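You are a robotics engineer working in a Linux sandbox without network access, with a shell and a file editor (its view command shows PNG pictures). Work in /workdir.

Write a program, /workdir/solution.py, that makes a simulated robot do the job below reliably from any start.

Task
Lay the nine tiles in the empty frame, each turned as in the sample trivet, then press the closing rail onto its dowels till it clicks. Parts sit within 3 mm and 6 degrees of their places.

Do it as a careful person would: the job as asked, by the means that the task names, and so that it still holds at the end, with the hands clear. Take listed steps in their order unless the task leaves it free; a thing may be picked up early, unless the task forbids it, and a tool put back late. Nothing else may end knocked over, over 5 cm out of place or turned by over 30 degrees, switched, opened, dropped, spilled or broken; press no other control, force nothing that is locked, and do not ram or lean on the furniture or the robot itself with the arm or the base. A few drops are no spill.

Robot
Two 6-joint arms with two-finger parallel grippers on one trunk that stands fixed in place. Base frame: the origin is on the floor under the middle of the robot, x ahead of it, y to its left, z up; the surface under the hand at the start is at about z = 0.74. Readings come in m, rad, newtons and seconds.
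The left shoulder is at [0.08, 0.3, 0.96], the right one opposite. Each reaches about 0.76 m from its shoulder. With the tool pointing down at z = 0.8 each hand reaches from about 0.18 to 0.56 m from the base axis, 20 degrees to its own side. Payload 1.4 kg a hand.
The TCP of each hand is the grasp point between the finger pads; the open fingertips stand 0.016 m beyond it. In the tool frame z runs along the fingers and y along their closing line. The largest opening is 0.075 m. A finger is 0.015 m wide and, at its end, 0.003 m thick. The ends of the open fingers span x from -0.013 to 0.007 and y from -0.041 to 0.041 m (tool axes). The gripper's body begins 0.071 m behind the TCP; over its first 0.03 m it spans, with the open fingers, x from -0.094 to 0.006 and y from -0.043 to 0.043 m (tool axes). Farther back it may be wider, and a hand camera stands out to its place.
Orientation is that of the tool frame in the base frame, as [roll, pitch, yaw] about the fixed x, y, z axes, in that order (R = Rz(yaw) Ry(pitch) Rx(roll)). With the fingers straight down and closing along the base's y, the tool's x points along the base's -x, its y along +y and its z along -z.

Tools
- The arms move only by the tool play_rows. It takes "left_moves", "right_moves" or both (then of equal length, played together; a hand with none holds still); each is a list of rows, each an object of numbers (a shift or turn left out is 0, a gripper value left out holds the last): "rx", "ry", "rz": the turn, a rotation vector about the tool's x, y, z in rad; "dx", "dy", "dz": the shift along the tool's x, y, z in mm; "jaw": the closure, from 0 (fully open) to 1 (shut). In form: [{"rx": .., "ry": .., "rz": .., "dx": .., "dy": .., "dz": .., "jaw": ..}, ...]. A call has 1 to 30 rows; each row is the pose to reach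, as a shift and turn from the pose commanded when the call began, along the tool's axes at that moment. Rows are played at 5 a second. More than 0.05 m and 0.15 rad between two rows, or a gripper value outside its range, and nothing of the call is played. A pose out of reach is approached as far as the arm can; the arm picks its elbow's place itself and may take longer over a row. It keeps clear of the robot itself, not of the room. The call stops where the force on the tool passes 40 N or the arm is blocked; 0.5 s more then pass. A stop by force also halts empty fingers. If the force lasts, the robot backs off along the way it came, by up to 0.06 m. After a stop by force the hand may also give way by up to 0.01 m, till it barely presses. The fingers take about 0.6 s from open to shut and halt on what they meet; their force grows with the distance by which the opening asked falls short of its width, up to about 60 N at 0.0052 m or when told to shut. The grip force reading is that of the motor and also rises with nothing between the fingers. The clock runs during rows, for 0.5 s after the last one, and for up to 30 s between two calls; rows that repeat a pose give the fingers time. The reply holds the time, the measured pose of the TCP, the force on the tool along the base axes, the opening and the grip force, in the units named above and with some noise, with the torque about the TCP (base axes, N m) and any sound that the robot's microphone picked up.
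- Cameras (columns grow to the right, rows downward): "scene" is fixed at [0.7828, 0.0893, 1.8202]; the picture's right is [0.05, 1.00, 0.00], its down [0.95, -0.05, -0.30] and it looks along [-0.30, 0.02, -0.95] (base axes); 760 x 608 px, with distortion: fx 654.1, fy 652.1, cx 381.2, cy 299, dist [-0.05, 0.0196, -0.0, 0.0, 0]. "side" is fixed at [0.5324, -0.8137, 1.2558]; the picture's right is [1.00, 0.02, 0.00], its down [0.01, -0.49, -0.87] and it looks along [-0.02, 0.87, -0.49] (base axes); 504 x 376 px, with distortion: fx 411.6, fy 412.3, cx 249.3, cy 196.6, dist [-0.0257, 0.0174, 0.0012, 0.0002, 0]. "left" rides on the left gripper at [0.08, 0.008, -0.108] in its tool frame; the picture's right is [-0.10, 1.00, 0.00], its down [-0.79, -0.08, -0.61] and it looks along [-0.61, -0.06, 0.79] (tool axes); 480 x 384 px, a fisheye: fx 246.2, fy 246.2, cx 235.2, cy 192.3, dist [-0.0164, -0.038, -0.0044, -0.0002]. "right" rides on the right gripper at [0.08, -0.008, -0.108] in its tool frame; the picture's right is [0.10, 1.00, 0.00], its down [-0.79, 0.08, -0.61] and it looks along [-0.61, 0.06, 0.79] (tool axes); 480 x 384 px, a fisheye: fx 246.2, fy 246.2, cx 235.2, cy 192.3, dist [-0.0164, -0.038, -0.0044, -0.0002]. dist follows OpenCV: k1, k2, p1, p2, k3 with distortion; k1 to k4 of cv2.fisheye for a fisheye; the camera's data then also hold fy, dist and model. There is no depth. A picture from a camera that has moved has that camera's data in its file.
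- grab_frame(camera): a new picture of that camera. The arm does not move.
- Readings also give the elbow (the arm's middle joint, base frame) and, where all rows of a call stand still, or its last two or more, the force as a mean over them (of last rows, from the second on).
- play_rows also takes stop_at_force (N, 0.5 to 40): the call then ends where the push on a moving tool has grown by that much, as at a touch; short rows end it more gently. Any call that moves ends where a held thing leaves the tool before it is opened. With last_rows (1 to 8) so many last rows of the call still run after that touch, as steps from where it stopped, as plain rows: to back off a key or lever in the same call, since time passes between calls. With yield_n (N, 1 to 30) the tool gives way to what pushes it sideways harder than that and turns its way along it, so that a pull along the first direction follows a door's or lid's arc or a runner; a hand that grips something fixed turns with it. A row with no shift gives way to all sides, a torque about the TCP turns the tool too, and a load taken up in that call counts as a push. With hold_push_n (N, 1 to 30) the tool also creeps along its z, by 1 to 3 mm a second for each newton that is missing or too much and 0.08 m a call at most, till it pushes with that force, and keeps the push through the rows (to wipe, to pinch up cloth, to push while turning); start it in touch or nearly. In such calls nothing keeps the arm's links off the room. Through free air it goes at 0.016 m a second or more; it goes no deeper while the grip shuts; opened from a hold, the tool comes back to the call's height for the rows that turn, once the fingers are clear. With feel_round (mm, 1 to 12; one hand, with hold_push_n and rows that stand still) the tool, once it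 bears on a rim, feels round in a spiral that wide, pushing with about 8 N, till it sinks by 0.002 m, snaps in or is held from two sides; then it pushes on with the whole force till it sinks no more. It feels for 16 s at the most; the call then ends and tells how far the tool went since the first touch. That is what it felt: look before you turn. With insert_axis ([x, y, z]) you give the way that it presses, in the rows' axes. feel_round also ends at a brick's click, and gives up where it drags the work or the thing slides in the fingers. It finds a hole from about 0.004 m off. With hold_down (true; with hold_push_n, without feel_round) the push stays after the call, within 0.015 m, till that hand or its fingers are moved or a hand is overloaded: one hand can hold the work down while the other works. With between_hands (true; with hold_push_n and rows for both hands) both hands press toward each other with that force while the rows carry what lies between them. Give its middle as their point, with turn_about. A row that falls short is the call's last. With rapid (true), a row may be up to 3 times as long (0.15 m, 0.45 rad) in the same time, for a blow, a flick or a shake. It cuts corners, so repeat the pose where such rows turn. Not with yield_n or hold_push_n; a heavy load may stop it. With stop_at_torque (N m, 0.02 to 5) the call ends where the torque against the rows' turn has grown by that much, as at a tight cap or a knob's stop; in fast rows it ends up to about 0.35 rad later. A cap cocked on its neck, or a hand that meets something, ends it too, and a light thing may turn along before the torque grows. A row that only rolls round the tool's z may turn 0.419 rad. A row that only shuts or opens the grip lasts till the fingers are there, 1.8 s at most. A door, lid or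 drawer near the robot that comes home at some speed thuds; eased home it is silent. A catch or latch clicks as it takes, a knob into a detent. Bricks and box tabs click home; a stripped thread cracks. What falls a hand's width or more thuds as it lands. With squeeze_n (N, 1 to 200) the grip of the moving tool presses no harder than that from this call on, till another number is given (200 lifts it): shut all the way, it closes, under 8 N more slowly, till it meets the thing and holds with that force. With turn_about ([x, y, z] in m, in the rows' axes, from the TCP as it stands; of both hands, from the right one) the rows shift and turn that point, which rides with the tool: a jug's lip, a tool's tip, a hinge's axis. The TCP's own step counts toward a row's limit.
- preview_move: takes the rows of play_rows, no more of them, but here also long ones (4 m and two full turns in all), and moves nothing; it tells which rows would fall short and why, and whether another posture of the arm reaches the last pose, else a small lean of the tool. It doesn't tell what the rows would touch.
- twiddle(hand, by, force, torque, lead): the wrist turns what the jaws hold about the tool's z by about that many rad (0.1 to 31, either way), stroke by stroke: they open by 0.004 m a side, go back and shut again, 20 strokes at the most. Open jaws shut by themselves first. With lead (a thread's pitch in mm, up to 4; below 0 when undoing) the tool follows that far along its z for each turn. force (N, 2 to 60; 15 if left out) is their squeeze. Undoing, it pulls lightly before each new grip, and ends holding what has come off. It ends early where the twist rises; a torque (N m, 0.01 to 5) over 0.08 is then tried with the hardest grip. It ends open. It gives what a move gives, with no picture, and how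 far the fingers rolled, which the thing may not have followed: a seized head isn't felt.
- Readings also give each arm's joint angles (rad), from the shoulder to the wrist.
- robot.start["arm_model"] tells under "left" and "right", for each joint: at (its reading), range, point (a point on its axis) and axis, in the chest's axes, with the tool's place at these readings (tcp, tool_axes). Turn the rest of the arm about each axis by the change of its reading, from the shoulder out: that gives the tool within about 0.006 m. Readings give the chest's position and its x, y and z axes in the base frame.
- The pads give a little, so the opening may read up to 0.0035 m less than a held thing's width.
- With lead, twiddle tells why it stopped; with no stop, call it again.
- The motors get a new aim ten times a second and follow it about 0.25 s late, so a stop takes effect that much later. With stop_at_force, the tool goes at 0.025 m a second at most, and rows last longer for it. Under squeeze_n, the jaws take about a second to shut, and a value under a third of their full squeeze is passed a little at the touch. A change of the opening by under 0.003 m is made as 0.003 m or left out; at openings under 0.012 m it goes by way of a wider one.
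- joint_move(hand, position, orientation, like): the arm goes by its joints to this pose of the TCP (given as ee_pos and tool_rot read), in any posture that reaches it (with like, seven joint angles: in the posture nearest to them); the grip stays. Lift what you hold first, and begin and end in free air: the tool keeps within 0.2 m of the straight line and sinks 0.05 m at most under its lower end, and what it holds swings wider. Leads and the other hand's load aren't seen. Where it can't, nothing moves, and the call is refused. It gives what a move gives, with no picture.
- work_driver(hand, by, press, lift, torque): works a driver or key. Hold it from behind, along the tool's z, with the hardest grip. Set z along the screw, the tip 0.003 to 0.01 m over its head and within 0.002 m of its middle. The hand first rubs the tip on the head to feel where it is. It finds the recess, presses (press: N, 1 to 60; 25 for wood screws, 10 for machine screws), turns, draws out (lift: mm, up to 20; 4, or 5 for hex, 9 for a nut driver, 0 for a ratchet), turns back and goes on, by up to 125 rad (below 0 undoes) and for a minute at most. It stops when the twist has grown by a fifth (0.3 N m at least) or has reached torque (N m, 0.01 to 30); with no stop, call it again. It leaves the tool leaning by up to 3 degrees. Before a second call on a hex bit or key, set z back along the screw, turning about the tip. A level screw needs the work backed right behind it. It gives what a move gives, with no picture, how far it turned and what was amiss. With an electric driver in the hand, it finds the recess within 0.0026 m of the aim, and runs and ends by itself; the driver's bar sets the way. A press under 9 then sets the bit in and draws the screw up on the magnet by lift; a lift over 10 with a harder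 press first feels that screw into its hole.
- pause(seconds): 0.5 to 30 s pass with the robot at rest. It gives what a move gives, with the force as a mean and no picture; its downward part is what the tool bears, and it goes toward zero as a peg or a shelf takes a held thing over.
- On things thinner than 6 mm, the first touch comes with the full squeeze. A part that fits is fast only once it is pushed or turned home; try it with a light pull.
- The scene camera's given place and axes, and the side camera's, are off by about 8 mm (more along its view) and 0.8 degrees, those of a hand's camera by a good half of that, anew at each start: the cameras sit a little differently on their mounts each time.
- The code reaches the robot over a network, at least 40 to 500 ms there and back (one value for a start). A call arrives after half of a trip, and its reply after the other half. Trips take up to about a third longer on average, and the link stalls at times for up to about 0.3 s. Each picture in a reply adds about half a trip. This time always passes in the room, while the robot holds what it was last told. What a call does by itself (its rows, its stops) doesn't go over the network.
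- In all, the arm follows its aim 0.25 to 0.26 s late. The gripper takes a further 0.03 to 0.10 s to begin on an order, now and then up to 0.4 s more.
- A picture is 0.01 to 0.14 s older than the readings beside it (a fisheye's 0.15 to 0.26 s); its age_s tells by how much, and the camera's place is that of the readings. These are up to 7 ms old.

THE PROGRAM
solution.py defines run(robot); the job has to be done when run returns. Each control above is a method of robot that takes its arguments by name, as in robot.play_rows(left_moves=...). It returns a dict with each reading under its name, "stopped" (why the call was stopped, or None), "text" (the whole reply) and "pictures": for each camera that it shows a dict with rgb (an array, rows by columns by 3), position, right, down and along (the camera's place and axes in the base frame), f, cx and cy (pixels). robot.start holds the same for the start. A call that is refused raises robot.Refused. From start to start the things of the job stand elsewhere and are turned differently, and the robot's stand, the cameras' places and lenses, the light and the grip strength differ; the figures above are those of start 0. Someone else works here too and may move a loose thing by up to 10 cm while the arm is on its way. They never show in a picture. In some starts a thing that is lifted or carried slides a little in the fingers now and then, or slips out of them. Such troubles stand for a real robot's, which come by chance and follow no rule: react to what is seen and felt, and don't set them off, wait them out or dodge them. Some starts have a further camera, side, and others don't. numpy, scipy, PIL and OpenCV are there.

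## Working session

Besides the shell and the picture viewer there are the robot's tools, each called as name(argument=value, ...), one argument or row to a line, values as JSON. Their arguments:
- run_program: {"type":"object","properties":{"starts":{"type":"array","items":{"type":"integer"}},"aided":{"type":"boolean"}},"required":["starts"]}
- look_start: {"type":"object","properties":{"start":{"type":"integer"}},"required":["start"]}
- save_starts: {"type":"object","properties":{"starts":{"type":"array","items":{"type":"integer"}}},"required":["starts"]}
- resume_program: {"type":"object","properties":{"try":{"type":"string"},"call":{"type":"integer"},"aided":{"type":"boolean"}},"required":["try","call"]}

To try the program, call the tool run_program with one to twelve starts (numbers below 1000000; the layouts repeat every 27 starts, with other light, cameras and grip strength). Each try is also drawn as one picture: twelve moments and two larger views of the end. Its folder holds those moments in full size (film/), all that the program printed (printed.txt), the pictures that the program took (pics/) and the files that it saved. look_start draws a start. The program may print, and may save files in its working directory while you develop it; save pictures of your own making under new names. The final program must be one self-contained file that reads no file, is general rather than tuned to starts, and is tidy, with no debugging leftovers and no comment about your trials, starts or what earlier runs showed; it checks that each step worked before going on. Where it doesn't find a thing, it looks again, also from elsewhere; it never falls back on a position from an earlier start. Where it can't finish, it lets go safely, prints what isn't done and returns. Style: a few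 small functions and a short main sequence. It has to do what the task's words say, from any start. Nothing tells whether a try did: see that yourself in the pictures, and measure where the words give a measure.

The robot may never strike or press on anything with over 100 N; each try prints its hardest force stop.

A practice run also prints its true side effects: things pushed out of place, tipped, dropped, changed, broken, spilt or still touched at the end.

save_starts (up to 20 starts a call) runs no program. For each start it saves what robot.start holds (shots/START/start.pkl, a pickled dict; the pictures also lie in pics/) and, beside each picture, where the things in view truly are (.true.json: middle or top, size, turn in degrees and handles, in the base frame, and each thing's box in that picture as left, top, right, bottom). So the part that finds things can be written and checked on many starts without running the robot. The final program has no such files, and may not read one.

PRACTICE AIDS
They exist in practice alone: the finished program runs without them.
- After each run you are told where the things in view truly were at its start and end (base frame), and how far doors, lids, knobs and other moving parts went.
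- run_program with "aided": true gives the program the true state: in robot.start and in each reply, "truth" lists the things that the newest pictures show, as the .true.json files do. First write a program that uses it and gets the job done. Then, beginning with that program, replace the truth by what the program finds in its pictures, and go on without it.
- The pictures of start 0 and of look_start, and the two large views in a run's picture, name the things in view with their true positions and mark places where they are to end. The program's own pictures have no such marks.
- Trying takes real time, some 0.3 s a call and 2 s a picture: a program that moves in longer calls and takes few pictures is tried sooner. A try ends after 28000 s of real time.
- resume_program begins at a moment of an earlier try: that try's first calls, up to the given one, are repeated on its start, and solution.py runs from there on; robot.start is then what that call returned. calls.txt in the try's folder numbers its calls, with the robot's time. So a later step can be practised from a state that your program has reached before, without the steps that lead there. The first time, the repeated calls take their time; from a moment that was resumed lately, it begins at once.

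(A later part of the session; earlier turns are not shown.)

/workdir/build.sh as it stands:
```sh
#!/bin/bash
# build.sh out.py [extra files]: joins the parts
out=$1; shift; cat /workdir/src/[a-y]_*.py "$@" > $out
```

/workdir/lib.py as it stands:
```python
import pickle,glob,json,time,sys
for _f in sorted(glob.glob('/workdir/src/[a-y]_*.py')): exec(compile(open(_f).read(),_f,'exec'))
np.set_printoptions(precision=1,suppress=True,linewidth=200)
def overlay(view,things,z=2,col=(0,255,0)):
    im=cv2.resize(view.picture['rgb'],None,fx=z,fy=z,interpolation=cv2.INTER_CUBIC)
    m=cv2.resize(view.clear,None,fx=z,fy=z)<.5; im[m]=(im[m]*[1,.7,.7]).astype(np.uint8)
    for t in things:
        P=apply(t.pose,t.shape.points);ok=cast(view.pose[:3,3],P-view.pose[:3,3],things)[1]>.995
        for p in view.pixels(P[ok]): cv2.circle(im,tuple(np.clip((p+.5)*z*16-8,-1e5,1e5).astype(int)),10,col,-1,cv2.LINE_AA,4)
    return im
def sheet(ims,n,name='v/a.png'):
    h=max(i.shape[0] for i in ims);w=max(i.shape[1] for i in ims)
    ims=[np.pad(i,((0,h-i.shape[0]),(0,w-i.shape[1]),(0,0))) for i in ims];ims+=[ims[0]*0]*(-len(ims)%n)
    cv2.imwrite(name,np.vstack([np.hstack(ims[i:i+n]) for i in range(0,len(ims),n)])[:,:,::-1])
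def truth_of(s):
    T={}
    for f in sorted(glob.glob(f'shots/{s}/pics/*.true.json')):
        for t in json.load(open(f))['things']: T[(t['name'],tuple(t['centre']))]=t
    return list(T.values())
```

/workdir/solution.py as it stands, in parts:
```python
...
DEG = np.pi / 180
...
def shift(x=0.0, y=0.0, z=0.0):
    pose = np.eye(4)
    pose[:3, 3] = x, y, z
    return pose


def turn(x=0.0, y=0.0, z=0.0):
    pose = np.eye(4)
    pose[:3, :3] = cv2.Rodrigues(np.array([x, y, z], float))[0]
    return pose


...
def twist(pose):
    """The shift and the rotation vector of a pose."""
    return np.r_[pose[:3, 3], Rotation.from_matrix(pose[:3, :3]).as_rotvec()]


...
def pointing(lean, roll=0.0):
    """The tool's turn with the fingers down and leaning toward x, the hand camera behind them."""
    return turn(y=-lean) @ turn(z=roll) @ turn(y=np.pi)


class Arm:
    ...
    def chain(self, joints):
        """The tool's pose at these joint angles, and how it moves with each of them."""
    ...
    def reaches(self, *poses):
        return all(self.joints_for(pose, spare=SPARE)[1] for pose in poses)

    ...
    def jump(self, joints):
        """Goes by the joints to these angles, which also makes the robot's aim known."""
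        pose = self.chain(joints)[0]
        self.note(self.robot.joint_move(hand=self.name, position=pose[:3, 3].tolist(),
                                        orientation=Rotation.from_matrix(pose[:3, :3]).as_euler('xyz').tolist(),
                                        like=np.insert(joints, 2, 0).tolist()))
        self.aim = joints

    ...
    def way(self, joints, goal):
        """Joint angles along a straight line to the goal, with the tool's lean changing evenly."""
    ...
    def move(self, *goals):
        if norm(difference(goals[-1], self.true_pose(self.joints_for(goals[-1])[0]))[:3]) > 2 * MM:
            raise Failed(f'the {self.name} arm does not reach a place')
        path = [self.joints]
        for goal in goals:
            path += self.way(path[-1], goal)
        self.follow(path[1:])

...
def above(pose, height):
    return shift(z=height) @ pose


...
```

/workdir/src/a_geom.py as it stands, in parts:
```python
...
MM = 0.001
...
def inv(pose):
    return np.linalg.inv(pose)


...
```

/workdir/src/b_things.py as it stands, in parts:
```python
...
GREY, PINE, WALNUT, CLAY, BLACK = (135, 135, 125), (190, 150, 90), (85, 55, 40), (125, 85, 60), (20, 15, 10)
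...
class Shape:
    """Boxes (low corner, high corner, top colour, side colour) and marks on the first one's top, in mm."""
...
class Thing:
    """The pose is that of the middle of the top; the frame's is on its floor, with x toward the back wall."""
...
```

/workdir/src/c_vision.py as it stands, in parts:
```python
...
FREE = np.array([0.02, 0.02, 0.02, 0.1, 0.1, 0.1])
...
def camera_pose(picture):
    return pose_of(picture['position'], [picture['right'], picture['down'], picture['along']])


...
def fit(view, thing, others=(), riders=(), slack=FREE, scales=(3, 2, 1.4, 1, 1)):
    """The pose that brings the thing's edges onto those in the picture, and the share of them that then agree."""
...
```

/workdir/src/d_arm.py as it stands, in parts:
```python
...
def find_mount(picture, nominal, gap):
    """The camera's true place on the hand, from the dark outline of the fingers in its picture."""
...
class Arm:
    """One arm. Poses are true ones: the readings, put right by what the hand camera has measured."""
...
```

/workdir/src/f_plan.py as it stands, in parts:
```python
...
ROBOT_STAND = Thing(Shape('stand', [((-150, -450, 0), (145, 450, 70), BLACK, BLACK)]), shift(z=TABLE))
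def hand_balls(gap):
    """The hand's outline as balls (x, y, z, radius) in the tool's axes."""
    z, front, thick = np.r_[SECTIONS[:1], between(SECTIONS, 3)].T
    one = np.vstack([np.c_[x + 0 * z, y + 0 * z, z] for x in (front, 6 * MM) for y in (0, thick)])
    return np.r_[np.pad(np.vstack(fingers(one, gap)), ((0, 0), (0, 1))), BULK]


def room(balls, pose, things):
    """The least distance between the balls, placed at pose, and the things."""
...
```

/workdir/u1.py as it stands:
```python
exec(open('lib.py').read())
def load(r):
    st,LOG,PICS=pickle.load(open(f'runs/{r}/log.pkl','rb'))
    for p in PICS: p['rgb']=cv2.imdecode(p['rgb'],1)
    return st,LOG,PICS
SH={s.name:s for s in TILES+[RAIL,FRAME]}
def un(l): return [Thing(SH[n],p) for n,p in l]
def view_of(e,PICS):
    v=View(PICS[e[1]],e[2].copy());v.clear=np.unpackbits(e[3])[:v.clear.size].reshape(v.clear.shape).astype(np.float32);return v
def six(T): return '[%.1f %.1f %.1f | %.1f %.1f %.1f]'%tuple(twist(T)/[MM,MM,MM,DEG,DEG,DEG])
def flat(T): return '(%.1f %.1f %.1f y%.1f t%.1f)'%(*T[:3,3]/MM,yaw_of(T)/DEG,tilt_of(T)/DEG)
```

View /workdir/v/a.png

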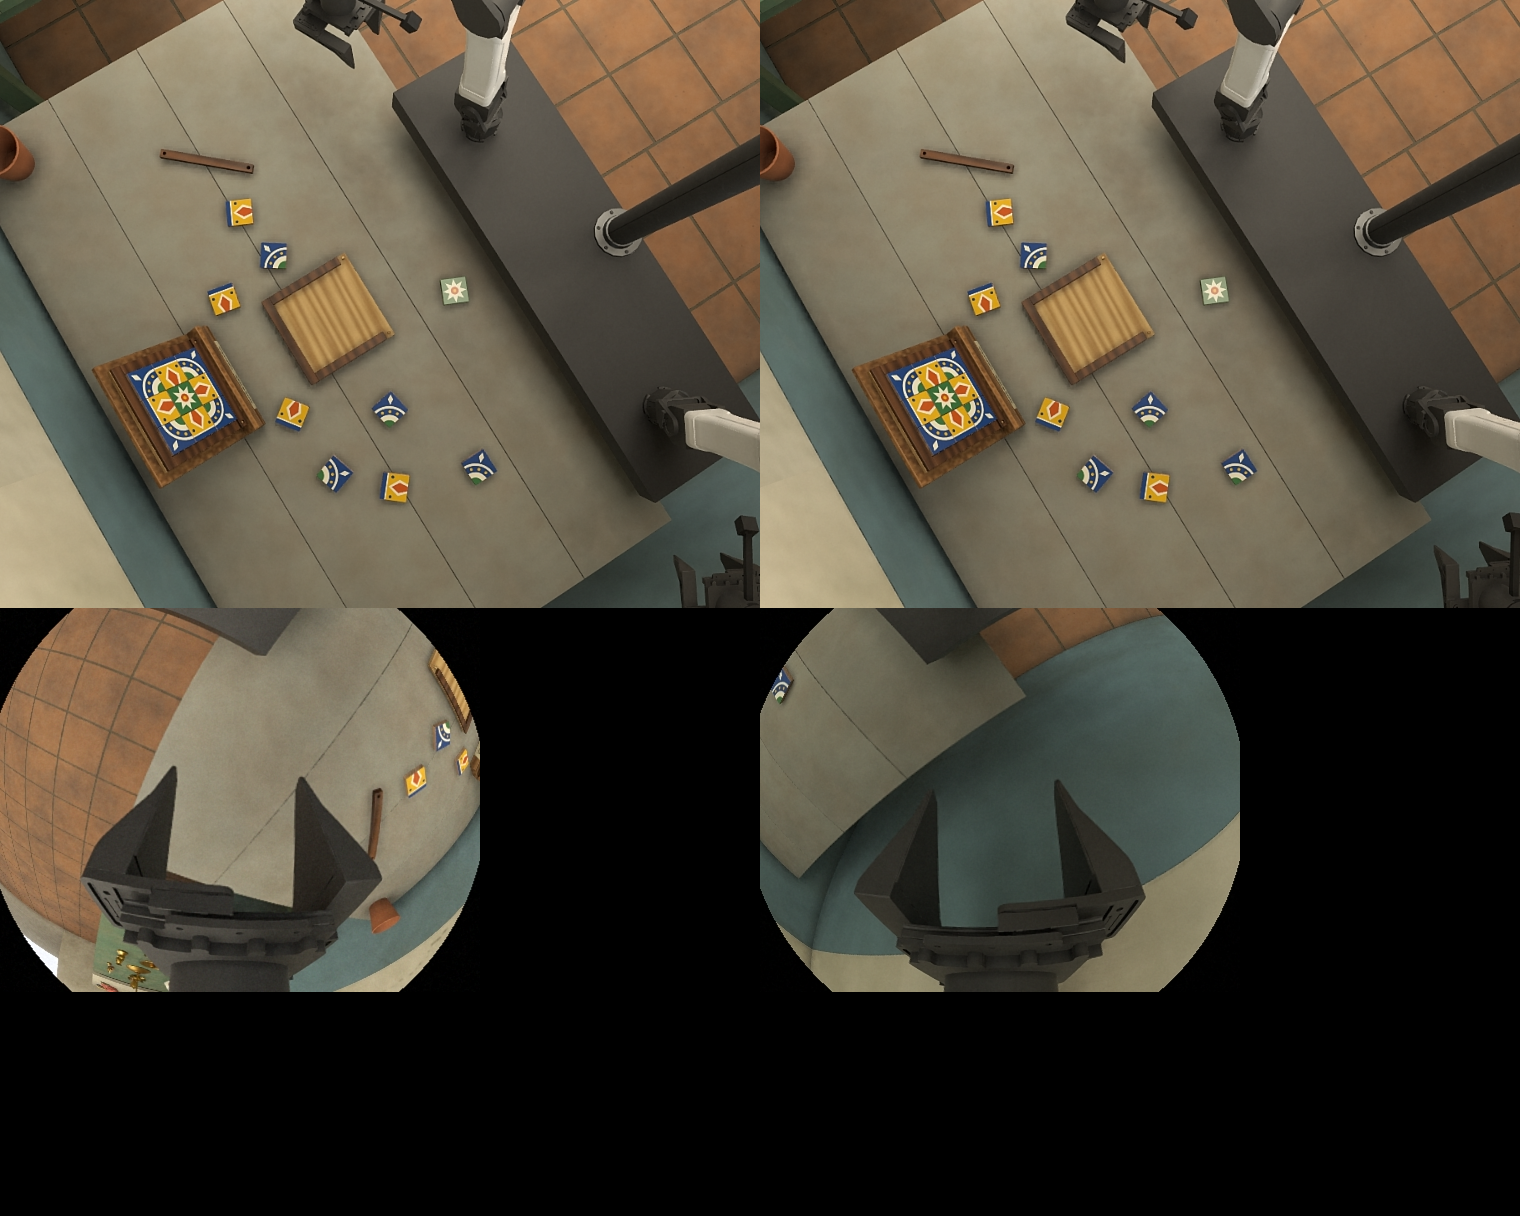

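```bash
cd /workdir; python - <<'E'
exec(open('u1.py').read())
np.set_printoptions(precision=2)
for s in range(27):
    st=pickle.load(open(f'shots/{s}/start.pkl','rb'));print(s,np.array(st['pictures']['scene']['position']),np.array(st['left_ee_pos']),np.array(st['right_ee_pos']),'side' in st['pictures'])
np.set_printoptions(precision=1)
st,LOG,PICS=load('013_start0')
L=[e for e in LOG if e[0]=='locate']
ims=[]
for e in L:
    if e[4][0][0]=='blue tile' and e[1]>=14:
        v=view_of(e,PICS);t=Thing(SH['blue tile'],e[10]);o=un(e[5])
        p,ag=fit(v,t,o,slack=FREE,scales=(1,1,1))
        print(e[1],flat(inv(o[0].pose)@t.pose),flat(inv(o[0].pose)@p),'%.2f'%ag)
        if e[1] in(22,29): ims.append(overlay(v,[t]+o,4)[100:900,500:1500])
sheet(ims,1)
E
```

```text
0 [0.78 0.09 1.82] [0.35 0.31 0.96] [0.27 0.   0.96] True
1 [ 0.45 -0.04  1.92] [0.27 0.45 0.99] [ 0.25 -0.47  0.99] True
2 [ 0.75 -0.16  1.78] [0.34 0.2  0.98] [ 0.31 -0.12  0.99] True
3 [0.66 0.17 1.84] [0.33 0.22 0.96] [ 0.29 -0.42  0.98] True
4 [ 0.54 -0.23  2.15] [0.34 0.2  0.96] [ 0.33 -0.08  0.96] True
5 [ 0.52 -0.4   1.76] [0.3  0.16 1.01] [ 0.27 -0.46  0.96] True
6 [ 0.81 -0.05  1.77] [0.33 0.2  0.96] [ 0.32 -0.1   0.96] True
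7 [ 0.8  -0.02  2.14] [0.3  0.16 0.99] [ 0.3  -0.14  0.96] True
8 [ 0.68 -0.03  2.2 ] [0.28 0.29 0.96] [ 0.3  -0.4   0.96] True
9 [ 0.75 -0.2   2.17] [0.33 0.22 0.96] [ 0.32 -0.09  0.96] True
10 [ 0.53 -0.02  1.82] [0.32 0.11 0.96] [ 0.24 -0.49  0.96] True
11 [0.47 0.12 1.87] [0.27 0.45 0.98] [ 0.26 -0.47  0.96] True
12 [0.81 0.23 2.14] [0.26 0.47 1.02] [ 0.32 -0.1   0.96] True
13 [ 0.6  -0.07  1.83] [0.34 0.19 0.96] [ 0.32 -0.11  0.96] True
14 [ 0.12 -0.05  1.82] [0.26 0.47 1.01] [ 0.27 -0.46  0.99] True
15 [0.48 0.1  1.88] [0.22 0.5  1.03] [ 0.29 -0.41  0.95] True
16 [ 0.74 -0.2   1.83] [0.32 0.23 1.  ] [ 0.27 -0.08  1.02] True
17 [0.61 0.05 1.84] [0.24 0.49 1.  ] [ 0.28 -0.43  0.96] True
18 [0.64 0.14 1.85] [0.28 0.28 0.99] [ 0.31 -0.37  0.96] True
19 [ 0.63 -0.01  1.81] [0.3  0.15 0.99] [ 0.27 -0.45  0.96] True
20 [ 0.74 -0.01  1.73] [0.31 0.24 1.02] [ 0.27 -0.03  0.96] True
21 [0.64 0.16 1.81] [0.29 0.27 1.02] [ 0.31 -0.37  0.96] True
22 [0.71 0.19 1.84] [0.37 0.31 0.96] [ 0.27 -0.02  0.96] True
23 [ 0.83 -0.05  1.76] [0.29 0.42 0.95] [ 0.32 -0.23  0.96] True
24 [ 0.62 -0.04  1.76] [0.29 0.16 1.03] [ 0.28 -0.44  0.96] True
25 [0.71 0.14 1.77] [0.3  0.14 1.  ] [ 0.31 -0.12  0.96] True
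26 [ 0.71 -0.22  1.81] [0.29 0.42 0.96] [ 0.36 -0.21  0.96] True
14 (-80.4 45.2 11.0 y0.5 t0.0) (-78.5 45.0 10.0 y0.4 t0.4) 0.89
15 (-35.5 49.1 11.0 y0.1 t0.0) (-32.4 49.0 9.6 y0.4 t0.2) 0.95
16 (7.2 49.9 11.0 y0.1 t0.0) (8.8 49.8 10.3 y0.2 t0.2) 0.97
17 (46.2 50.7 11.0 y0.2 t0.0) (48.0 50.6 10.2 y0.3 t0.0) 0.90
18 (50.3 50.2 11.0 y-0.1 t0.0) (50.5 50.2 10.9 y0.0 t0.2) 0.90
19 (49.9 50.5 11.0 y0.1 t0.0) (52.4 50.3 9.9 y0.0 t0.2) 0.94
20 (50.4 50.3 11.0 y-0.0 t0.0) (52.1 50.2 10.2 y-0.1 t0.4) 0.97
21 (50.1 50.4 11.0 y0.0 t0.0) (51.7 50.3 10.3 y-0.2 t0.3) 0.97
22 (50.2 50.4 11.0 y-0.2 t0.0) (51.1 50.3 10.6 y-0.3 t0.3) 0.97
23 (50.0 50.5 11.0 y-0.1 t0.0) (51.1 50.4 10.5 y-0.2 t0.1) 0.93
24 (50.1 50.4 11.0 y0.0 t0.0) (51.3 50.4 10.4 y-0.0 t0.2) 0.94
25 (49.9 50.6 11.0 y0.0 t0.0) (51.3 50.5 10.4 y-0.1 t0.3) 0.94
26 (49.8 50.7 11.0 y0.2 t0.0) (50.9 50.6 10.5 y0.1 t0.2) 0.93
27 (50.4 50.6 11.0 y0.0 t0.0) (51.0 50.5 10.7 y-0.1 t0.3) 0.91
28 (50.1 50.7 11.0 y0.1 t0.0) (51.0 50.6 10.6 y-0.1 t0.2) 0.96
29 (50.1 50.9 11.0 y-0.4 t0.0) (51.5 50.8 10.0 y-0.5 t0.6) 0.99
```

View /workdir/v/a.png

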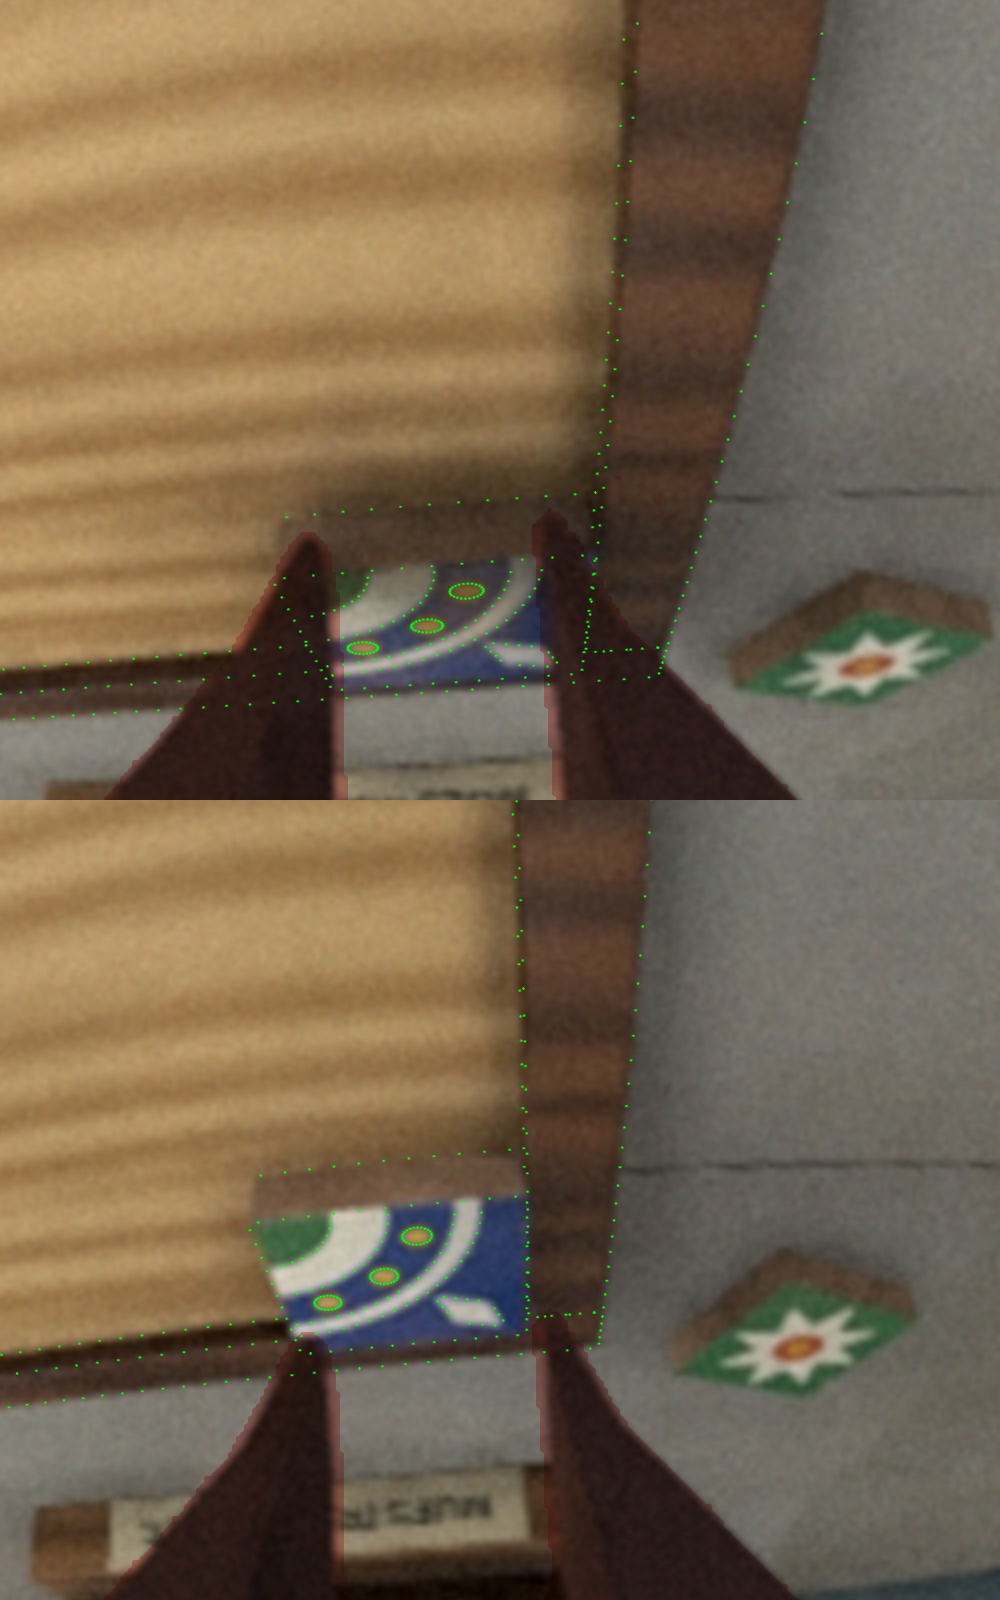

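```bash
cd /workdir; python - <<'E'
exec(open('u1.py').read())
for r in ('013_start0','013_start1','013_start2'):
    st,LOG,PICS=load(r)
    class R: start=st
    for k,h in enumerate(('right','left')):
        a=Arm(R,h);c=st['pictures'][h];nom=inv(a.read_pose)@camera_pose(c)
        out=[]
        for p in [c,PICS[k],PICS[3+2*k],PICS[4+2*k]]:
            m,con=find_mount(p,nom,.0751);out.append('%s %.2f'%((m-nom)[:3,3]/MM,con))
        print(r,h,out)
for wall in (6,6.5,7,7.5):
  for fl in (9,10):
    WB=[((76.7,-93.5,0),(93.5,93.5,wall),WALNUT,WALNUT),((-76,76.7,0),(76.7,93.5,wall),WALNUT,WALNUT),((-76,-93.5,0),(76.7,-76.7,wall),WALNUT,WALNUT)]
    F=Shape('frame',[((-93.5,-93.5,-fl),(93.5,93.5,0),PINE,PINE),*WB],margin=.01)
    for r in ('013_start0','013_start1'):
        st,LOG,PICS=load(r);out=[]
        for e in LOG:
            if e[0]=='locate' and e[4][0][0]=='blue tile' and e[1] in(14,15,16,17,20,24,28,29):
                v=view_of(e,PICS);t=Thing(SH['blue tile'],e[10]);o=un(e[5])
                p,ag=fit(v,t,o,slack=FREE,scales=(1,1))
                f,agf=fit(v,Thing(F,o[0].pose),[t],scales=(1.4,1,1))
                out.append([*(inv(f)@p)[:3,3]/MM,100*agf])
        out=np.array(out);print(wall,fl,r,'z',out[:,2],'x',out[-4:,0],'ag',out[:,3].mean().round(1))
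E
cat runs/013_start2/printed.txt | grep -v '^ *[0-9]* *TEXT [0-9]* \["[a-z]* joints' | head -30 | cut -c1-200
```

```text
013_start0 right ['[-2.3  0.1  5.7] 0.65', '[-2.4  0.1  5.8] 0.48', '[-2.3  0.1  5.9] 0.66', '[-2.2  0.1  5.9] 0.73']
013_start0 left ['[-3.1  1.2 -2.7] 0.62', '[-3.2  1.2 -2.4] 0.68', '[-3.1  1.2 -2.4] 0.73', '[-3.2  1.2 -2.4] 0.70']
013_start1 right ['[-1.6 -1.2 -2.4] 0.76', '[-1.6 -1.2 -2.4] 0.84', '[-1.6 -1.2 -2.4] 0.75', '[-1.8 -1.2 -1.7] 0.83']
013_start1 left ['[ 14.9   8.  -11.9] 0.57', '[5.9 2.9 1.9] 0.51', '[5.7 2.9 2.4] 0.79', '[5.5 2.9 2.6] 0.73']
013_start2 right ['[ 5.9 -0.6 -1.7] 0.76', '[ 6.1 -0.7 -2. ] 0.75', '[ 6.1 -0.6 -2. ] 0.68', '[ 6.1 -0.6 -1.6] 0.79']
013_start2 left ['[ 2.2  1.1 -2.3] 0.66', '[ 2.1  1.1 -2.1] 0.65', '[ 2.1  1.1 -1.4] 0.76', '[ 2.1  1.1 -1.8] 0.72']
6 9 013_start0 z [10.   9.8 10.3 10.3 10.1 10.4 10.5 10.1] x [52.  51.4 51.1 51.5] ag 87.1
6 9 013_start1 z [10.3 10.8  9.7 10.  10.3 10.  10.3  9.8] x [48.5 49.6 49.3 49.7] ag 86.1
6 10 013_start0 z [10.1  9.8 10.3 10.3 10.1 10.4 10.5 10.1] x [52.  51.4 51.1 51.5] ag 87.3
6 10 013_start1 z [10.2 10.8  9.7 10.  10.3 10.  10.3  9.8] x [48.5 49.6 49.3 49.7] ag 85.9
6.5 9 013_start0 z [10.  10.  10.5 10.6 10.6 10.9 11.  10.7] x [51.4 50.6 50.3 50.7] ag 87.5
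6.5 9 013_start1 z [10.1 11.   9.9 10.4 10.7 10.4 10.7 10.3] x [48.3 49.3 49.1 49.1] ag 86.3
6.5 10 013_start0 z [10.  10.  10.6 10.6 10.6 10.9 11.  10.7] x [51.4 50.6 50.3 50.7] ag 87.3
6.5 10 013_start1 z [10.  11.   9.9 10.4 10.7 10.4 10.7 10.3] x [48.3 49.3 49.1 49.1] ag 86.3
7 9 013_start0 z [10.1  9.9 10.9 11.2 11.3 11.8 11.9 11.3] x [50.2 49.3 48.8 50.3] ag 81.5
7 9 013_start1 z [10.3 11.5 10.2 10.9 11.2 11.  11.3 11. ] x [48.  49.  48.7 48.3] ag 85.0
7 10 013_start0 z [10.1  9.9 10.9 11.2 11.3 11.8 11.9 11.3] x [50.2 49.3 48.8 50.3] ag 81.4
7 10 013_start1 z [10.2 11.4 10.2 10.9 11.2 11.  11.3 11. ] x [48.  49.  48.7 48.3] ag 84.9
7.5 9 013_start0 z [10.2 10.  11.2 12.2 12.3 12.7 12.9 11.6] x [48.8 47.8 47.2 50.5] ag 65.2
7.5 9 013_start1 z [10.7 11.7 10.8 11.6 11.8 11.5 11.8 11.9] x [47.6 48.6 48.3 47.2] ag 68.4
7.5 10 013_start0 z [10.1 10.  11.2 12.2 12.3 12.7 12.9 11.6] x [48.8 47.8 47.2 50.5] ag 65.2
7.5 10 013_start1 z [10.6 11.7 10.8 11.6 11.8 11.5 11.8 11.9] x [47.6 48.6 48.3 47.2] ag 68.6
    9 mount [ 5.5 -1.  -2. ] 0.75
   18 mount [ 2.6  1.4 -1.9] 0.65
   18     p2 frame ag 0.40 [-11.1 -49.2 -0.0 | -0.0 0.0 -0.3]
   26     p3 frame ag 0.92 [-11.5 0.6 -5.9 | 0.1 2.4 0.9]
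   30     p4 frame ag 0.93 [-0.4 -3.7 -1.1 | 0.3 0.3 0.0]
   36 bias [-2.3  3.  -0.6] [ 0.1 -0.1 -0.1 -1.6  1.7  0.3]
   43     p5 frame ag 0.87 [-10.8 -16.5 10.6 | -3.4 -0.2 0.6]
   47     p6 frame ag 0.89 [0.3 2.5 -2.0 | -0.3 0.4 0.3]
   55 bias [12.5 -0.9 -0.3] [-0.1  0.3  0.1  1.5  2.  -1.7]
   55     p7 frame ag 0.42 [-0.1 0.1 -0.0 | -0.0 -0.0 -0.0]
   55 MAP frame (488.8 -49.1 750.0 y-0.3 t0.0) missing [0, 0, 0, 0] call 21
   55 STEP left blue tile (248.1 72.9 751.0 y-157.4 t0.0) lean 20 -> (1, -1) (-79.0 -45.5 11.0 y-90.0 t0.0)
   65    TEXT 23 ["left hand out of reach, approached as far as the arm can: row 14 (row 14: the arm would meet the robot's body; short by 0.004 m and 0.017 rad)", "left joints allow a turn about the 
   66    TEXT 24 ["left hand out of reach, approached as far as the arm can: row 5 (row 5: the arm would meet the robot's body; short by 0.01 m and 0.0 rad)", "left joints allow a turn about the tool'
   66     p8 blue tile ag 0.76 [-8.6 -8.1 -0.1 | 0.6 2.0 4.5]
   72    TEXT 26 ["left hand out of reach, approached as far as the arm can: row 22 (row 22: the arm would meet the robot's body; short by 0.01 m and 0.035 rad)", "left joints allow a turn about the t
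   74     p9 blue tile ag 0.76 NOT FOUND
Traceback (most recent call last):
  File "solution.py", line 1231, in run
    try: _run(Spy(robot))
         ~~~~^^^^^^^^^^^^
  File "solution.py", line 1175, in run
    carry_out(table, step)
    ~~~~~~~~~^^^^^^^^^^^^^
  File "solution.py", line 1152, in carry_out
    pick(table, step)
```

```bash
cd /workdir; cat > e2.py <<'E'
import pickle
def run(robot):
    rng=np.random.default_rng(int(abs(robot.start['left_ee_pos'][0])*1e4));out=[]
    arms=[Arm(robot,h) for h in('right','left')]
    for a in arms:
        a.jump(a.joints);a.move(shift(.24,.44*np.sign(a.base[1]),.98)@pointing(0))
    n=0
    while n<260:
        a=arms[n%2];s=np.sign(a.base[1])
        goal=shift(rng.uniform(.17,.36),s*rng.uniform(-.25,.45),.762)@turn(z=rng.uniform(-np.pi,np.pi))@pointing(rng.choice([0,10,20,30])*DEG)
        if not a.reaches(goal,above(goal,.1)): continue
        p=a.way(a.aim,above(goal,.1));q=a.way(p[-1],goal)
        path=[p[i] for i in np.linspace(0,len(p)-1,8).astype(int)[1:]]+[q[i] for i in np.linspace(0,len(q)-1,4).astype(int)[1:]]
        o=inv(a.chain(a.aim)[0])
        rows=[dict(zip(('dx','dy','dz','rx','ry','rz'),(twist(o@a.chain(j)[0])*[1e3,1e3,1e3,1,1,1]).tolist())) for j in path]
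        try: r=robot.preview_move(**{a.name+'_moves':rows})
        except robot.Refused as e: print('ref',e);continue
        n+=1
        if n<12: print({k:v for k,v in r.items() if k!='pictures'})
        out.append((a.name,path,r['text']))
    pickle.dump((robot.start,out),open('log.pkl','wb'))
E
./build.sh solution.py e2.py
```

```text
(no output)
```

run_program(
  starts=[1,2],
  aided=true,
)

```text
start 1: the program ran to its end; ended at 67 s after 264 calls; force stops 0; side effects: none; picture: runs/014_start1/film.png
truly, at the start (base frame, m): green tile middle [0.244, -0.068, 0.745], turned 156.0 degrees; yellow tile middle [0.632, -0.288, 0.745], turned 169.0 degrees; blue tile middle [0.47, 0.06, 0.745], turned -169.0 degrees; yellow tile middle [0.52, -0.419, 0.745], turned -115.0 degrees; blue tile middle [0.507, -0.311, 0.745], turned -123.0 degrees; yellow tile middle [0.633, -0.029, 0.745], turned -53.0 degrees; blue tile middle [0.622, 0.108, 0.745], turned 108.0 degrees; yellow tile middle [0.54, 0.188, 0.745], turned -130.0 degrees; blue tile middle [0.384, 0.242, 0.745], turned -179.0 degrees; closing rail middle [0.523, -0.544, 0.745], turned 139.0 degrees
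truly, at the end (base frame, m): green tile middle [0.244, -0.068, 0.745], turned 156.0 degrees; yellow tile middle [0.632, -0.288, 0.745], turned 169.0 degrees; blue tile middle [0.47, 0.06, 0.745], turned -169.0 degrees; yellow tile middle [0.52, -0.419, 0.745], turned -115.0 degrees; blue tile middle [0.507, -0.311, 0.745], turned -123.0 degrees; yellow tile middle [0.633, -0.029, 0.745], turned -53.0 degrees; blue tile middle [0.622, 0.108, 0.745], turned 108.0 degrees; yellow tile middle [0.54, 0.188, 0.745], turned -130.0 degrees; blue tile middle [0.384, 0.242, 0.745], turned -179.0 degrees; closing rail middle [0.523, -0.544, 0.745], turned 139.0 degrees; empty trivet frame middle [0.48, -0.15, 0.75], turned -90.0 degrees
name': 'yellow tile', 'centre': [0.633, -0.029, 0.745], 'size': [0.05, 0.05, 0.011], 'yaw': -53.0, 'tilt': 0, 'foot_top_z': [0.74, 0.751]}, {'name': 'blue tile', 'centre': [0.622, 0.108, 0.745], 'size': [0.05, 0.05, 0.011], 'yaw': 108.0, 'tilt': 0, 'foot_top_z': [0.74, 0.751]}, {'name': 'yellow tile', 'centre': [0.54, 0.188, 0.745], 'size': [0.05, 0.05, 0.011], 'yaw': -130.0, 'tilt': 0, 'foot_top_z': [0.74, 0.751]}, {'name': 'blue tile', 'centre': [0.384, 0.242, 0.745], 'size': [0.05, 0.05, 0.011], 'yaw': -179.0, 'tilt': 0, 'foot_top_z': [0.74, 0.751]}, {'name': 'closing rail', 'centre': [0.523, -0.544, 0.745], 'size': [0.187, 0.017, 0.011], 'yaw': 139.0, 'tilt': 0, 'foot_top_z': [0.74, 0.751]}, {'name': 'empty trivet frame', 'centre': [0.48, -0.15, 0.75], 'size': [0.187, 0.187, 0.02], 'yaw': -90.0, 'tilt': 0, 'foot_top_z': [0.74, 0.76]}]}
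{'stopped': None, 'text': 'every row is in reach', 'every row is in reach': '', 'truth': [{'name': 'green tile', 'centre': [0.244, -0.068, 0.745], 'size': [0.05, 0.05, 0.011], 'yaw': 156.0, 'tilt': 0, 'foot_top_z': [0.74, 0.751]}, {'name': 'yellow tile', 'centre': [0.632, -0.288, 0.745], 'size': [0.05, 0.05, 0.011], 'yaw': 169.0, 'tilt': 0, 'foot_top_z': [0.74, 0.751]}, {'name': 'blue tile', 'centre': [0.47, 0.06, 0.745], 'size': [0.05, 0.05, 0.011], 'yaw': -169.0, 'tilt': 0, 'foot_top_z': [0.74, 0.751]}, {'name': 'yellow tile', 'centre': [0.52, -0.419, 0.745], 'size': [0.05, 0.05, 0.011], 'yaw': -115.0, 'tilt': 0, 'foot_top_z': [0.74, 0.751]}, {'name': 'blue tile', 'centre': [0.507, -0.311, 0.745], 'size': [0.05, 0.05, 0.011], 'yaw': -123.0, 'tilt': 0, 'foot_top_z': [0.74, 0.751]}, {'name': 'yellow tile', 'centre': [0.633, -0.029, 0.745], 'size': [0.05, 0.05, 0.011], 'yaw': -53.0, 'tilt': 0, 'foot_top_z': [0.74, 0.751]}, {'name': 'blue tile', 'centre': [0.622, 0.108, 0.745], 'size': [0.05, 0.05, 0.011], 'yaw': 108.0, 'tilt': 0, 'foot_top_z': [0.74, 0.751]}, {'name': 'yellow tile', 'centre': [0.54, 0.188, 0.745], 'size': [0.05, 0.05, 0.011], 'yaw': -130.0, 'tilt': 0, 'foot_top_z': [0.74, 0.751]}, {'name': 'blue tile', 'centre': [0.384, 0.242, 0.745], 'size': [0.05, 0.05, 0.011], 'yaw': -179.0, 'tilt': 0, 'foot_top_z': [0.74, 0.751]}, {'name': 'closing rail', 'centre': [0.523, -0.544, 0.745], 'size': [0.187, 0.017, 0.011], 'yaw': 139.0, 'tilt': 0, 'foot_top_z': [0.74, 0.751]}, {'name': 'empty trivet frame', 'centre': [0.48, -0.15, 0.75], 'size': [0.187, 0.187, 0.02], 'yaw': -90.0, 'tilt': 0, 'foot_top_z': [0.74, 0.76]}]}

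start 2: the program ran to its end; ended at 91 s after 264 calls; force stops 0; side effects: none; picture: runs/014_start2/film.png
truly, at the start (base frame, m): green tile middle [0.644, 0.102, 0.745], turned -78.0 degrees; yellow tile middle [0.568, -0.455, 0.745], turned -162.0 degrees; blue tile middle [0.423, 0.252, 0.745], turned 108.0 degrees; yellow tile middle [0.509, -0.211, 0.745], turned 170.0 degrees; blue tile middle [0.494, -0.35, 0.745], turned -109.0 degrees; yellow tile middle [0.425, 0.377, 0.745], turned 157.0 degrees; blue tile middle [0.252, 0.069, 0.745], turned -157.0 degrees; yellow tile middle [0.381, 0.135, 0.745], turned -58.0 degrees; blue tile middle [0.515, 0.295, 0.745], turned -61.0 degrees; closing rail middle [0.255, -0.209, 0.745], turned 134.0 degrees; empty trivet frame middle [0.48, -0.05, 0.75], turned -90.0 degrees
truly, at the end (base frame, m): green tile middle [0.644, 0.102, 0.745], turned -78.0 degrees; yellow tile middle [0.568, -0.455, 0.745], turned -162.0 degrees; blue tile middle [0.423, 0.252, 0.745], turned 108.0 degrees; yellow tile middle [0.509, -0.211, 0.745], turned 170.0 degrees; blue tile middle [0.494, -0.35, 0.745], turned -109.0 degrees; yellow tile middle [0.425, 0.377, 0.745], turned 157.0 degrees; blue tile middle [0.252, 0.069, 0.745], turned -157.0 degrees; yellow tile middle [0.381, 0.135, 0.745], turned -58.0 degrees; blue tile middle [0.515, 0.295, 0.745], turned -61.0 degrees; closing rail middle [0.255, -0.209, 0.745], turned 134.0 degrees
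e': 'blue tile', 'centre': [0.252, 0.069, 0.745], 'size': [0.05, 0.05, 0.011], 'yaw': -157.0, 'tilt': 0, 'foot_top_z': [0.74, 0.751]}, {'name': 'yellow tile', 'centre': [0.381, 0.135, 0.745], 'size': [0.05, 0.05, 0.011], 'yaw': -58.0, 'tilt': 0, 'foot_top_z': [0.74, 0.751]}, {'name': 'blue tile', 'centre': [0.515, 0.295, 0.745], 'size': [0.05, 0.05, 0.011], 'yaw': -61.0, 'tilt': 0, 'foot_top_z': [0.74, 0.751]}, {'name': 'closing rail', 'centre': [0.255, -0.209, 0.745], 'size': [0.187, 0.017, 0.011], 'yaw': 134.0, 'tilt': 0, 'foot_top_z': [0.74, 0.751]}]}
{'stopped': None, 'text': "right hand would fall short: row 10 (row 10: the arm would meet the robot's body; short by 0.01 m and 0.0 rad; no clear posture reaches the last pose from here; it does with the tool turned by [-0.122, 0.227, -0.035] rad about the base axes)", 'right hand would fall short': "row 10 (row 10: the arm would meet the robot's body; short by 0.01 m and 0.0 rad; no clear posture reaches the last pose from here; it does with the tool turned by [-0.122, 0.227, -0.035] rad about the base axes)", 'truth': [{'name': 'green tile', 'centre': [0.644, 0.102, 0.745], 'size': [0.05, 0.05, 0.011], 'yaw': -78.0, 'tilt': 0, 'foot_top_z': [0.74, 0.751]}, {'name': 'yellow tile', 'centre': [0.568, -0.455, 0.745], 'size': [0.05, 0.05, 0.011], 'yaw': -162.0, 'tilt': 0, 'foot_top_z': [0.74, 0.751]}, {'name': 'blue tile', 'centre': [0.423, 0.252, 0.745], 'size': [0.05, 0.05, 0.011], 'yaw': 108.0, 'tilt': 0, 'foot_top_z': [0.74, 0.751]}, {'name': 'yellow tile', 'centre': [0.509, -0.211, 0.745], 'size': [0.05, 0.05, 0.011], 'yaw': 170.0, 'tilt': 0, 'foot_top_z': [0.74, 0.751]}, {'name': 'blue tile', 'centre': [0.494, -0.35, 0.745], 'size': [0.05, 0.05, 0.011], 'yaw': -109.0, 'tilt': 0, 'foot_top_z': [0.74, 0.751]}, {'name':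 'yellow tile', 'centre': [0.425, 0.377, 0.745], 'size': [0.05, 0.05, 0.011], 'yaw': 157.0, 'tilt': 0, 'foot_top_z': [0.74, 0.751]}, {'name': 'blue tile', 'centre': [0.252, 0.069, 0.745], 'size': [0.05, 0.05, 0.011], 'yaw': -157.0, 'tilt': 0, 'foot_top_z': [0.74, 0.751]}, {'name': 'yellow tile', 'centre': [0.381, 0.135, 0.745], 'size': [0.05, 0.05, 0.011], 'yaw': -58.0, 'tilt': 0, 'foot_top_z': [0.74, 0.751]}, {'name': 'blue tile', 'centre': [0.515, 0.295, 0.745], 'size': [0.05, 0.05, 0.011], 'yaw': -61.0, 'tilt': 0, 'foot_top_z': [0.74, 0.751]}, {'name': 'closing rail', 'centre': [0.255, -0.209, 0.745], 'size': [0.187, 0.017, 0.011], 'yaw': 134.0, 'tilt': 0, 'foot_top_z': [0.74, 0.751]}]}
```

```bash
cd /workdir; cat > u2.py <<'E'
exec(open('u1.py').read())
import re,collections
for r in ('014_start1','014_start2'):
    st,out=pickle.load(open(f'runs/{r}/log.pkl','rb'))
    class R: start=st
    A={h:Arm(R,h) for h in('right','left')}
    print(collections.Counter(re.sub(r'[-\d.]+','',t).split(';')[0][:110] for _,_,t in out).most_common(8))
    good=[];bad=[]
    for h,path,t in out:
        m=re.search(r'fall short: rows? (\d+)',t);k=int(m.group(1))-1 if m else len(path)
        good+=[A[h].chain(j)[0] for j in path[:k]]
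        if m and 'body' in t: bad.append((A[h].chain(path[k])[0],h,path[k],t))
    def rm(T): return room(hand_balls(.075),T,[ROBOT_STAND])/MM
    print('good room',np.sort([rm(T) for T in good])[:30])
    for T,h,j,t in sorted(bad,key=lambda b:-rm(b[0]))[:25]: print(h,flat(T@turn(y=np.pi)),'room %.0f'%rm(T),(j/DEG).round(),re.search(r'short by [^;)]*',t).group(0))
E
python u2.py
```

```text
[('every row is in reach', 172), ("left hand would fall short: row ,  (row : the arm would meet the robot's body", 17), ("left hand would fall short: row  (row : the arm would meet the robot's body", 13), ("right hand would fall short: row ,  (row : the arm would meet the robot's body", 12), ("right hand would fall short: row , , , ,  (row : the arm would meet the robot's body", 9), ("right hand would fall short: row  (row : the arm would meet the robot's body", 9), ("left hand would fall short: row , , , ,  (row : the arm would meet the robot's body", 8), ("right hand would fall short: row , ,  (row : the arm would meet the robot's body", 7)]
good room [15.5 29.2 30.4 30.4 30.8 32.  32.8 33.2 33.3 33.6 33.8 34.2 35.  35.  35.4 35.4 35.7 36.2 36.2 36.3 36.3 36.8 36.8 36.8 36.9 37.6 37.7 38.  38.5 38.7]
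right (216.4 -279.8 932.0 y6.8 t13.0) room 123 [  8. -28. 136.  60.  90.   1.] short by 0.008 m and 0.017 rad
left (218.9 253.6 909.2 y15.8 t18.6) room 103 [ 19. -30. 142.  53. 101.  33.] short by 0.051 m and 0.105 rad
left (220.8 217.0 910.5 y-22.7 t18.3) room 103 [ 28. -27. 141.  48.  92.   5.] short by 0.053 m and 0.105 rad
left (224.8 237.2 904.8 y-27.7 t13.3) room 98 [ 21. -23. 139.  51.  89.  -6.] short by 0.005 m and 0.017 rad
right (202.1 -229.3 910.5 y17.8 t12.4) room 94 [ 26. -27. 140.  55.  92.   8.] short by 0.056 m and 0.087 rad
left (176.9 -66.6 868.6 y15.9 t19.0) room 47 [ 74.  28.  94.  58. 109.  90.] short by 0.004 m and 0.0 rad
right (180.8 -41.6 868.3 y158.6 t9.5) room 46 [ 68.   8. 121.  51.  80. -90.] short by 0.022 m and 0.157 rad
right (181.7 119.8 862.0 y-174.9 t0.0) room 45 [  79.   37.   82.   61.   90. -106.] short by 0.026 m and 5.899 rad
left (194.6 423.8 869.2 y82.0 t0.1) room 44 [-50.  -6. 136.  50.  90.  32.] short by 0.007 m and 0.087 rad
right (181.0 96.8 867.6 y-26.9 t19.1) room 44 [ 75.  37.  81.  67. 109. 102.] short by 0.022 m and 0.017 rad
left (186.4 156.4 870.7 y-75.5 t9.4) room 44 [ 51. -12. 140.  44.  86. -24.] short by 0.019 m and 0.087 rad
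right (194.2 197.9 868.6 y113.0 t28.5) room 44 [ 72.  45.  68.  45.  72. -37.] short by 0.035 m and 0.105 rad
right (193.6 35.8 868.8 y111.3 t28.4) room 43 [ 64.  13. 116.  30.  69. -44.] short by 0.028 m and 0.122 rad
right (175.3 -126.5 870.0 y109.5 t18.8) room 43 [ 54. -14. 141.  42.  75. -54.] short by 0.019 m and 0.105 rad
left (191.1 38.2 868.8 y-66.7 t9.5) room 43 [ 64.  10. 118.  42.  90.  -3.] short by 0.031 m and 0.087 rad
left (178.4 105.3 868.6 y33.4 t9.5) room 43 [ 55.  -4. 134.  50. 100.  88.] short by 0.027 m and 0.052 rad
right (187.3 -97.1 869.4 y77.8 t9.5) room 43 [ 59.  -1. 130.  41.  87. -18.] short by 0.024 m and 0.087 rad
right (181.6 -110.7 869.4 y62.6 t9.5) room 43 [ 58.  -4. 133.  41.  89.  -5.] short by 0.025 m and 0.087 rad
right (178.0 13.7 862.0 y-16.7 t30.0) room 43 [ 77.  20. 109.  53. 120.  94.] short by 0.008 m and 0.0 rad
right (232.1 -99.4 823.1 y118.1 t0.0) room 43 [ 58.  14. 127.  39.  90. -60.] short by 0.006 m and 0.0 rad
right (179.0 137.0 862.0 y15.5 t20.0) room 42 [ 76.  39.  78.  53. 107.  59.] short by 0.01 m and 0.0 rad
left (189.0 -38.1 868.3 y-77.5 t28.5) room 42 [ 68.  10. 122.  20.  86.  -8.] short by 0.04 m and 0.122 rad
right (177.1 12.7 867.9 y121.0 t9.6) room 41 [ 72.  18. 108.  47.  83. -49.] short by 0.03 m and 0.14 rad
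left (175.7 -73.9 867.9 y-76.6 t28.6) room 41 [ 72.  15. 115.  21.  88.  -4.] short by 0.04 m and 0.105 rad
left (191.5 -129.2 867.5 y-84.2 t19.1) room 41 [ 73.  35.  85.  42.  86. -11.] short by 0.047 m and 0.122 rad
[('every row is in reach', 173), ("left hand would fall short: row ,  (row : the arm would meet the robot's body", 18), ("right hand would fall short: row ,  (row : the arm would meet the robot's body", 14), ("right hand would fall short: row , , , ,  (row : the arm would meet the robot's body", 10), ("left hand would fall short: row , ,  (row : the arm would meet the robot's body", 8), ("right hand would fall short: row , ,  (row : the arm would meet the robot's body", 8), ("right hand would fall short: row  (row : the arm would meet the robot's body", 7), ("left hand would fall short: row , , , ,  (row : the arm would meet the robot's body", 7)]
good room [-8.3 -7.5 10.3 10.3 11.3 13.1 15.3 18.8 22.2 23.  23.5 24.8 25.5 26.4 26.4 27.7 28.6 28.6 29.5 29.6 31.  31.7 31.8 31.8 32.2 33.2 33.6 33.8 34.  34.4]
right (235.0 -215.9 903.6 y29.8 t19.3) room 104 [ 25. -25. 141.  44.  89.  -4.] short by 0.004 m and 0.017 rad
left (207.6 224.3 909.4 y-6.6 t11.4) room 100 [ 26. -24. 138.  54.  94.  19.] short by 0.041 m and 0.035 rad
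left (227.9 267.4 887.9 y-2.4 t7.5) room 99 [ 10. -17. 139.  50.  91.   8.] short by 0.01 m and 0.0 rad
left (241.8 302.4 862.0 y-2.6 t10.0) room 98 [ -0. -14. 144.  40.  89.  -3.] short by 0.011 m and 0.017 rad
left (204.9 192.3 907.4 y-10.3 t18.0) room 96 [ 38. -26. 141.  50.  98.  27.] short by 0.086 m and 0.122 rad
left (218.1 286.4 862.0 y-8.1 t0.0) room 71 [  6.  -9. 141.  48.  90.  -2.] short by 0.018 m and 0.017 rad
right (261.8 -4.6 787.0 y134.0 t10.0) room 48 [ 58.  31. 110.  36.  80. -76.] short by 0.006 m and 0.0 rad
right (204.2 -153.3 867.2 y103.5 t9.5) room 46 [ 49.  -9. 138.  45.  82. -54.] short by 0.012 m and 0.07 rad
left (194.6 -24.7 867.5 y41.7 t0.1) room 46 [ 60.  20. 108.  53.  90. 102.] short by 0.007 m and 0.017 rad
right (189.1 -429.1 867.7 y-143.3 t9.5) room 45 [-50. -15. 143.  53.  99.  93.] short by 0.008 m and 0.175 rad
left (185.5 -44.5 867.8 y31.4 t9.4) room 45 [ 68.  24. 100.  57.  99.  99.] short by 0.021 m and 0.017 rad
right (190.6 -92.9 869.8 y71.9 t28.1) room 44 [ 55. -16. 146.  23.  82. -15.] short by 0.027 m and 0.105 rad
left (198.0 -37.1 868.2 y-76.7 t9.4) room 44 [68. 25. 99. 47. 89. -9.] short by 0.037 m and 0.105 rad
right (178.1 -127.1 869.2 y138.5 t9.4) room 44 [ 60.  -9. 137.  49.  81. -78.] short by 0.023 m and 0.157 rad
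right (177.8 -45.4 868.6 y148.1 t18.9) room 44 [ 63.   6. 123.  49.  71. -85.] short by 0.032 m and 0.192 rad
right (176.8 13.5 867.7 y-24.9 t19.0) room 43 [ 72.  19. 107.  56. 109.  97.] short by 0.031 m and 0.035 rad
right (194.2 167.3 868.8 y95.3 t18.8) room 43 [ 73.  44.  69.  50.  83. -21.] short by 0.046 m and 0.122 rad
left (181.8 11.6 868.7 y-52.2 t0.1) room 43 [ 65.  23. 103.  54.  90.  13.] short by 0.031 m and 0.07 rad
left (177.4 -34.1 867.8 y-33.1 t19.0) room 42 [ 72.  16. 111.  37. 102.  37.] short by 0.04 m and 0.052 rad
right (181.9 33.9 868.6 y99.5 t28.3) room 42 [ 66.  10. 121.  24.  75. -30.] short by 0.036 m and 0.14 rad
right (174.1 42.8 868.2 y112.7 t28.5) room 41 [ 67.  13. 117.  29.  70. -42.] short by 0.038 m and 0.157 rad
left (185.2 -29.5 868.2 y-79.4 t18.9) room 41 [ 69.  15. 114.  33.  87. -10.] short by 0.039 m and 0.122 rad
right (198.7 102.2 837.0 y21.3 t30.0) room 41 [ 76.  30. 102.  30. 114.  51.] short by 0.003 m and 0.0 rad
right (200.7 -77.1 862.0 y-56.5 t0.0) room 41 [ 48.   2. 131.  47.  90. 105.] short by 0.008 m and 0.017 rad
right (178.4 73.5 867.7 y127.9 t19.0) room 41 [ 71.  26.  98.  46.  74. -56.] short by 0.042 m and 0.175 rad
```

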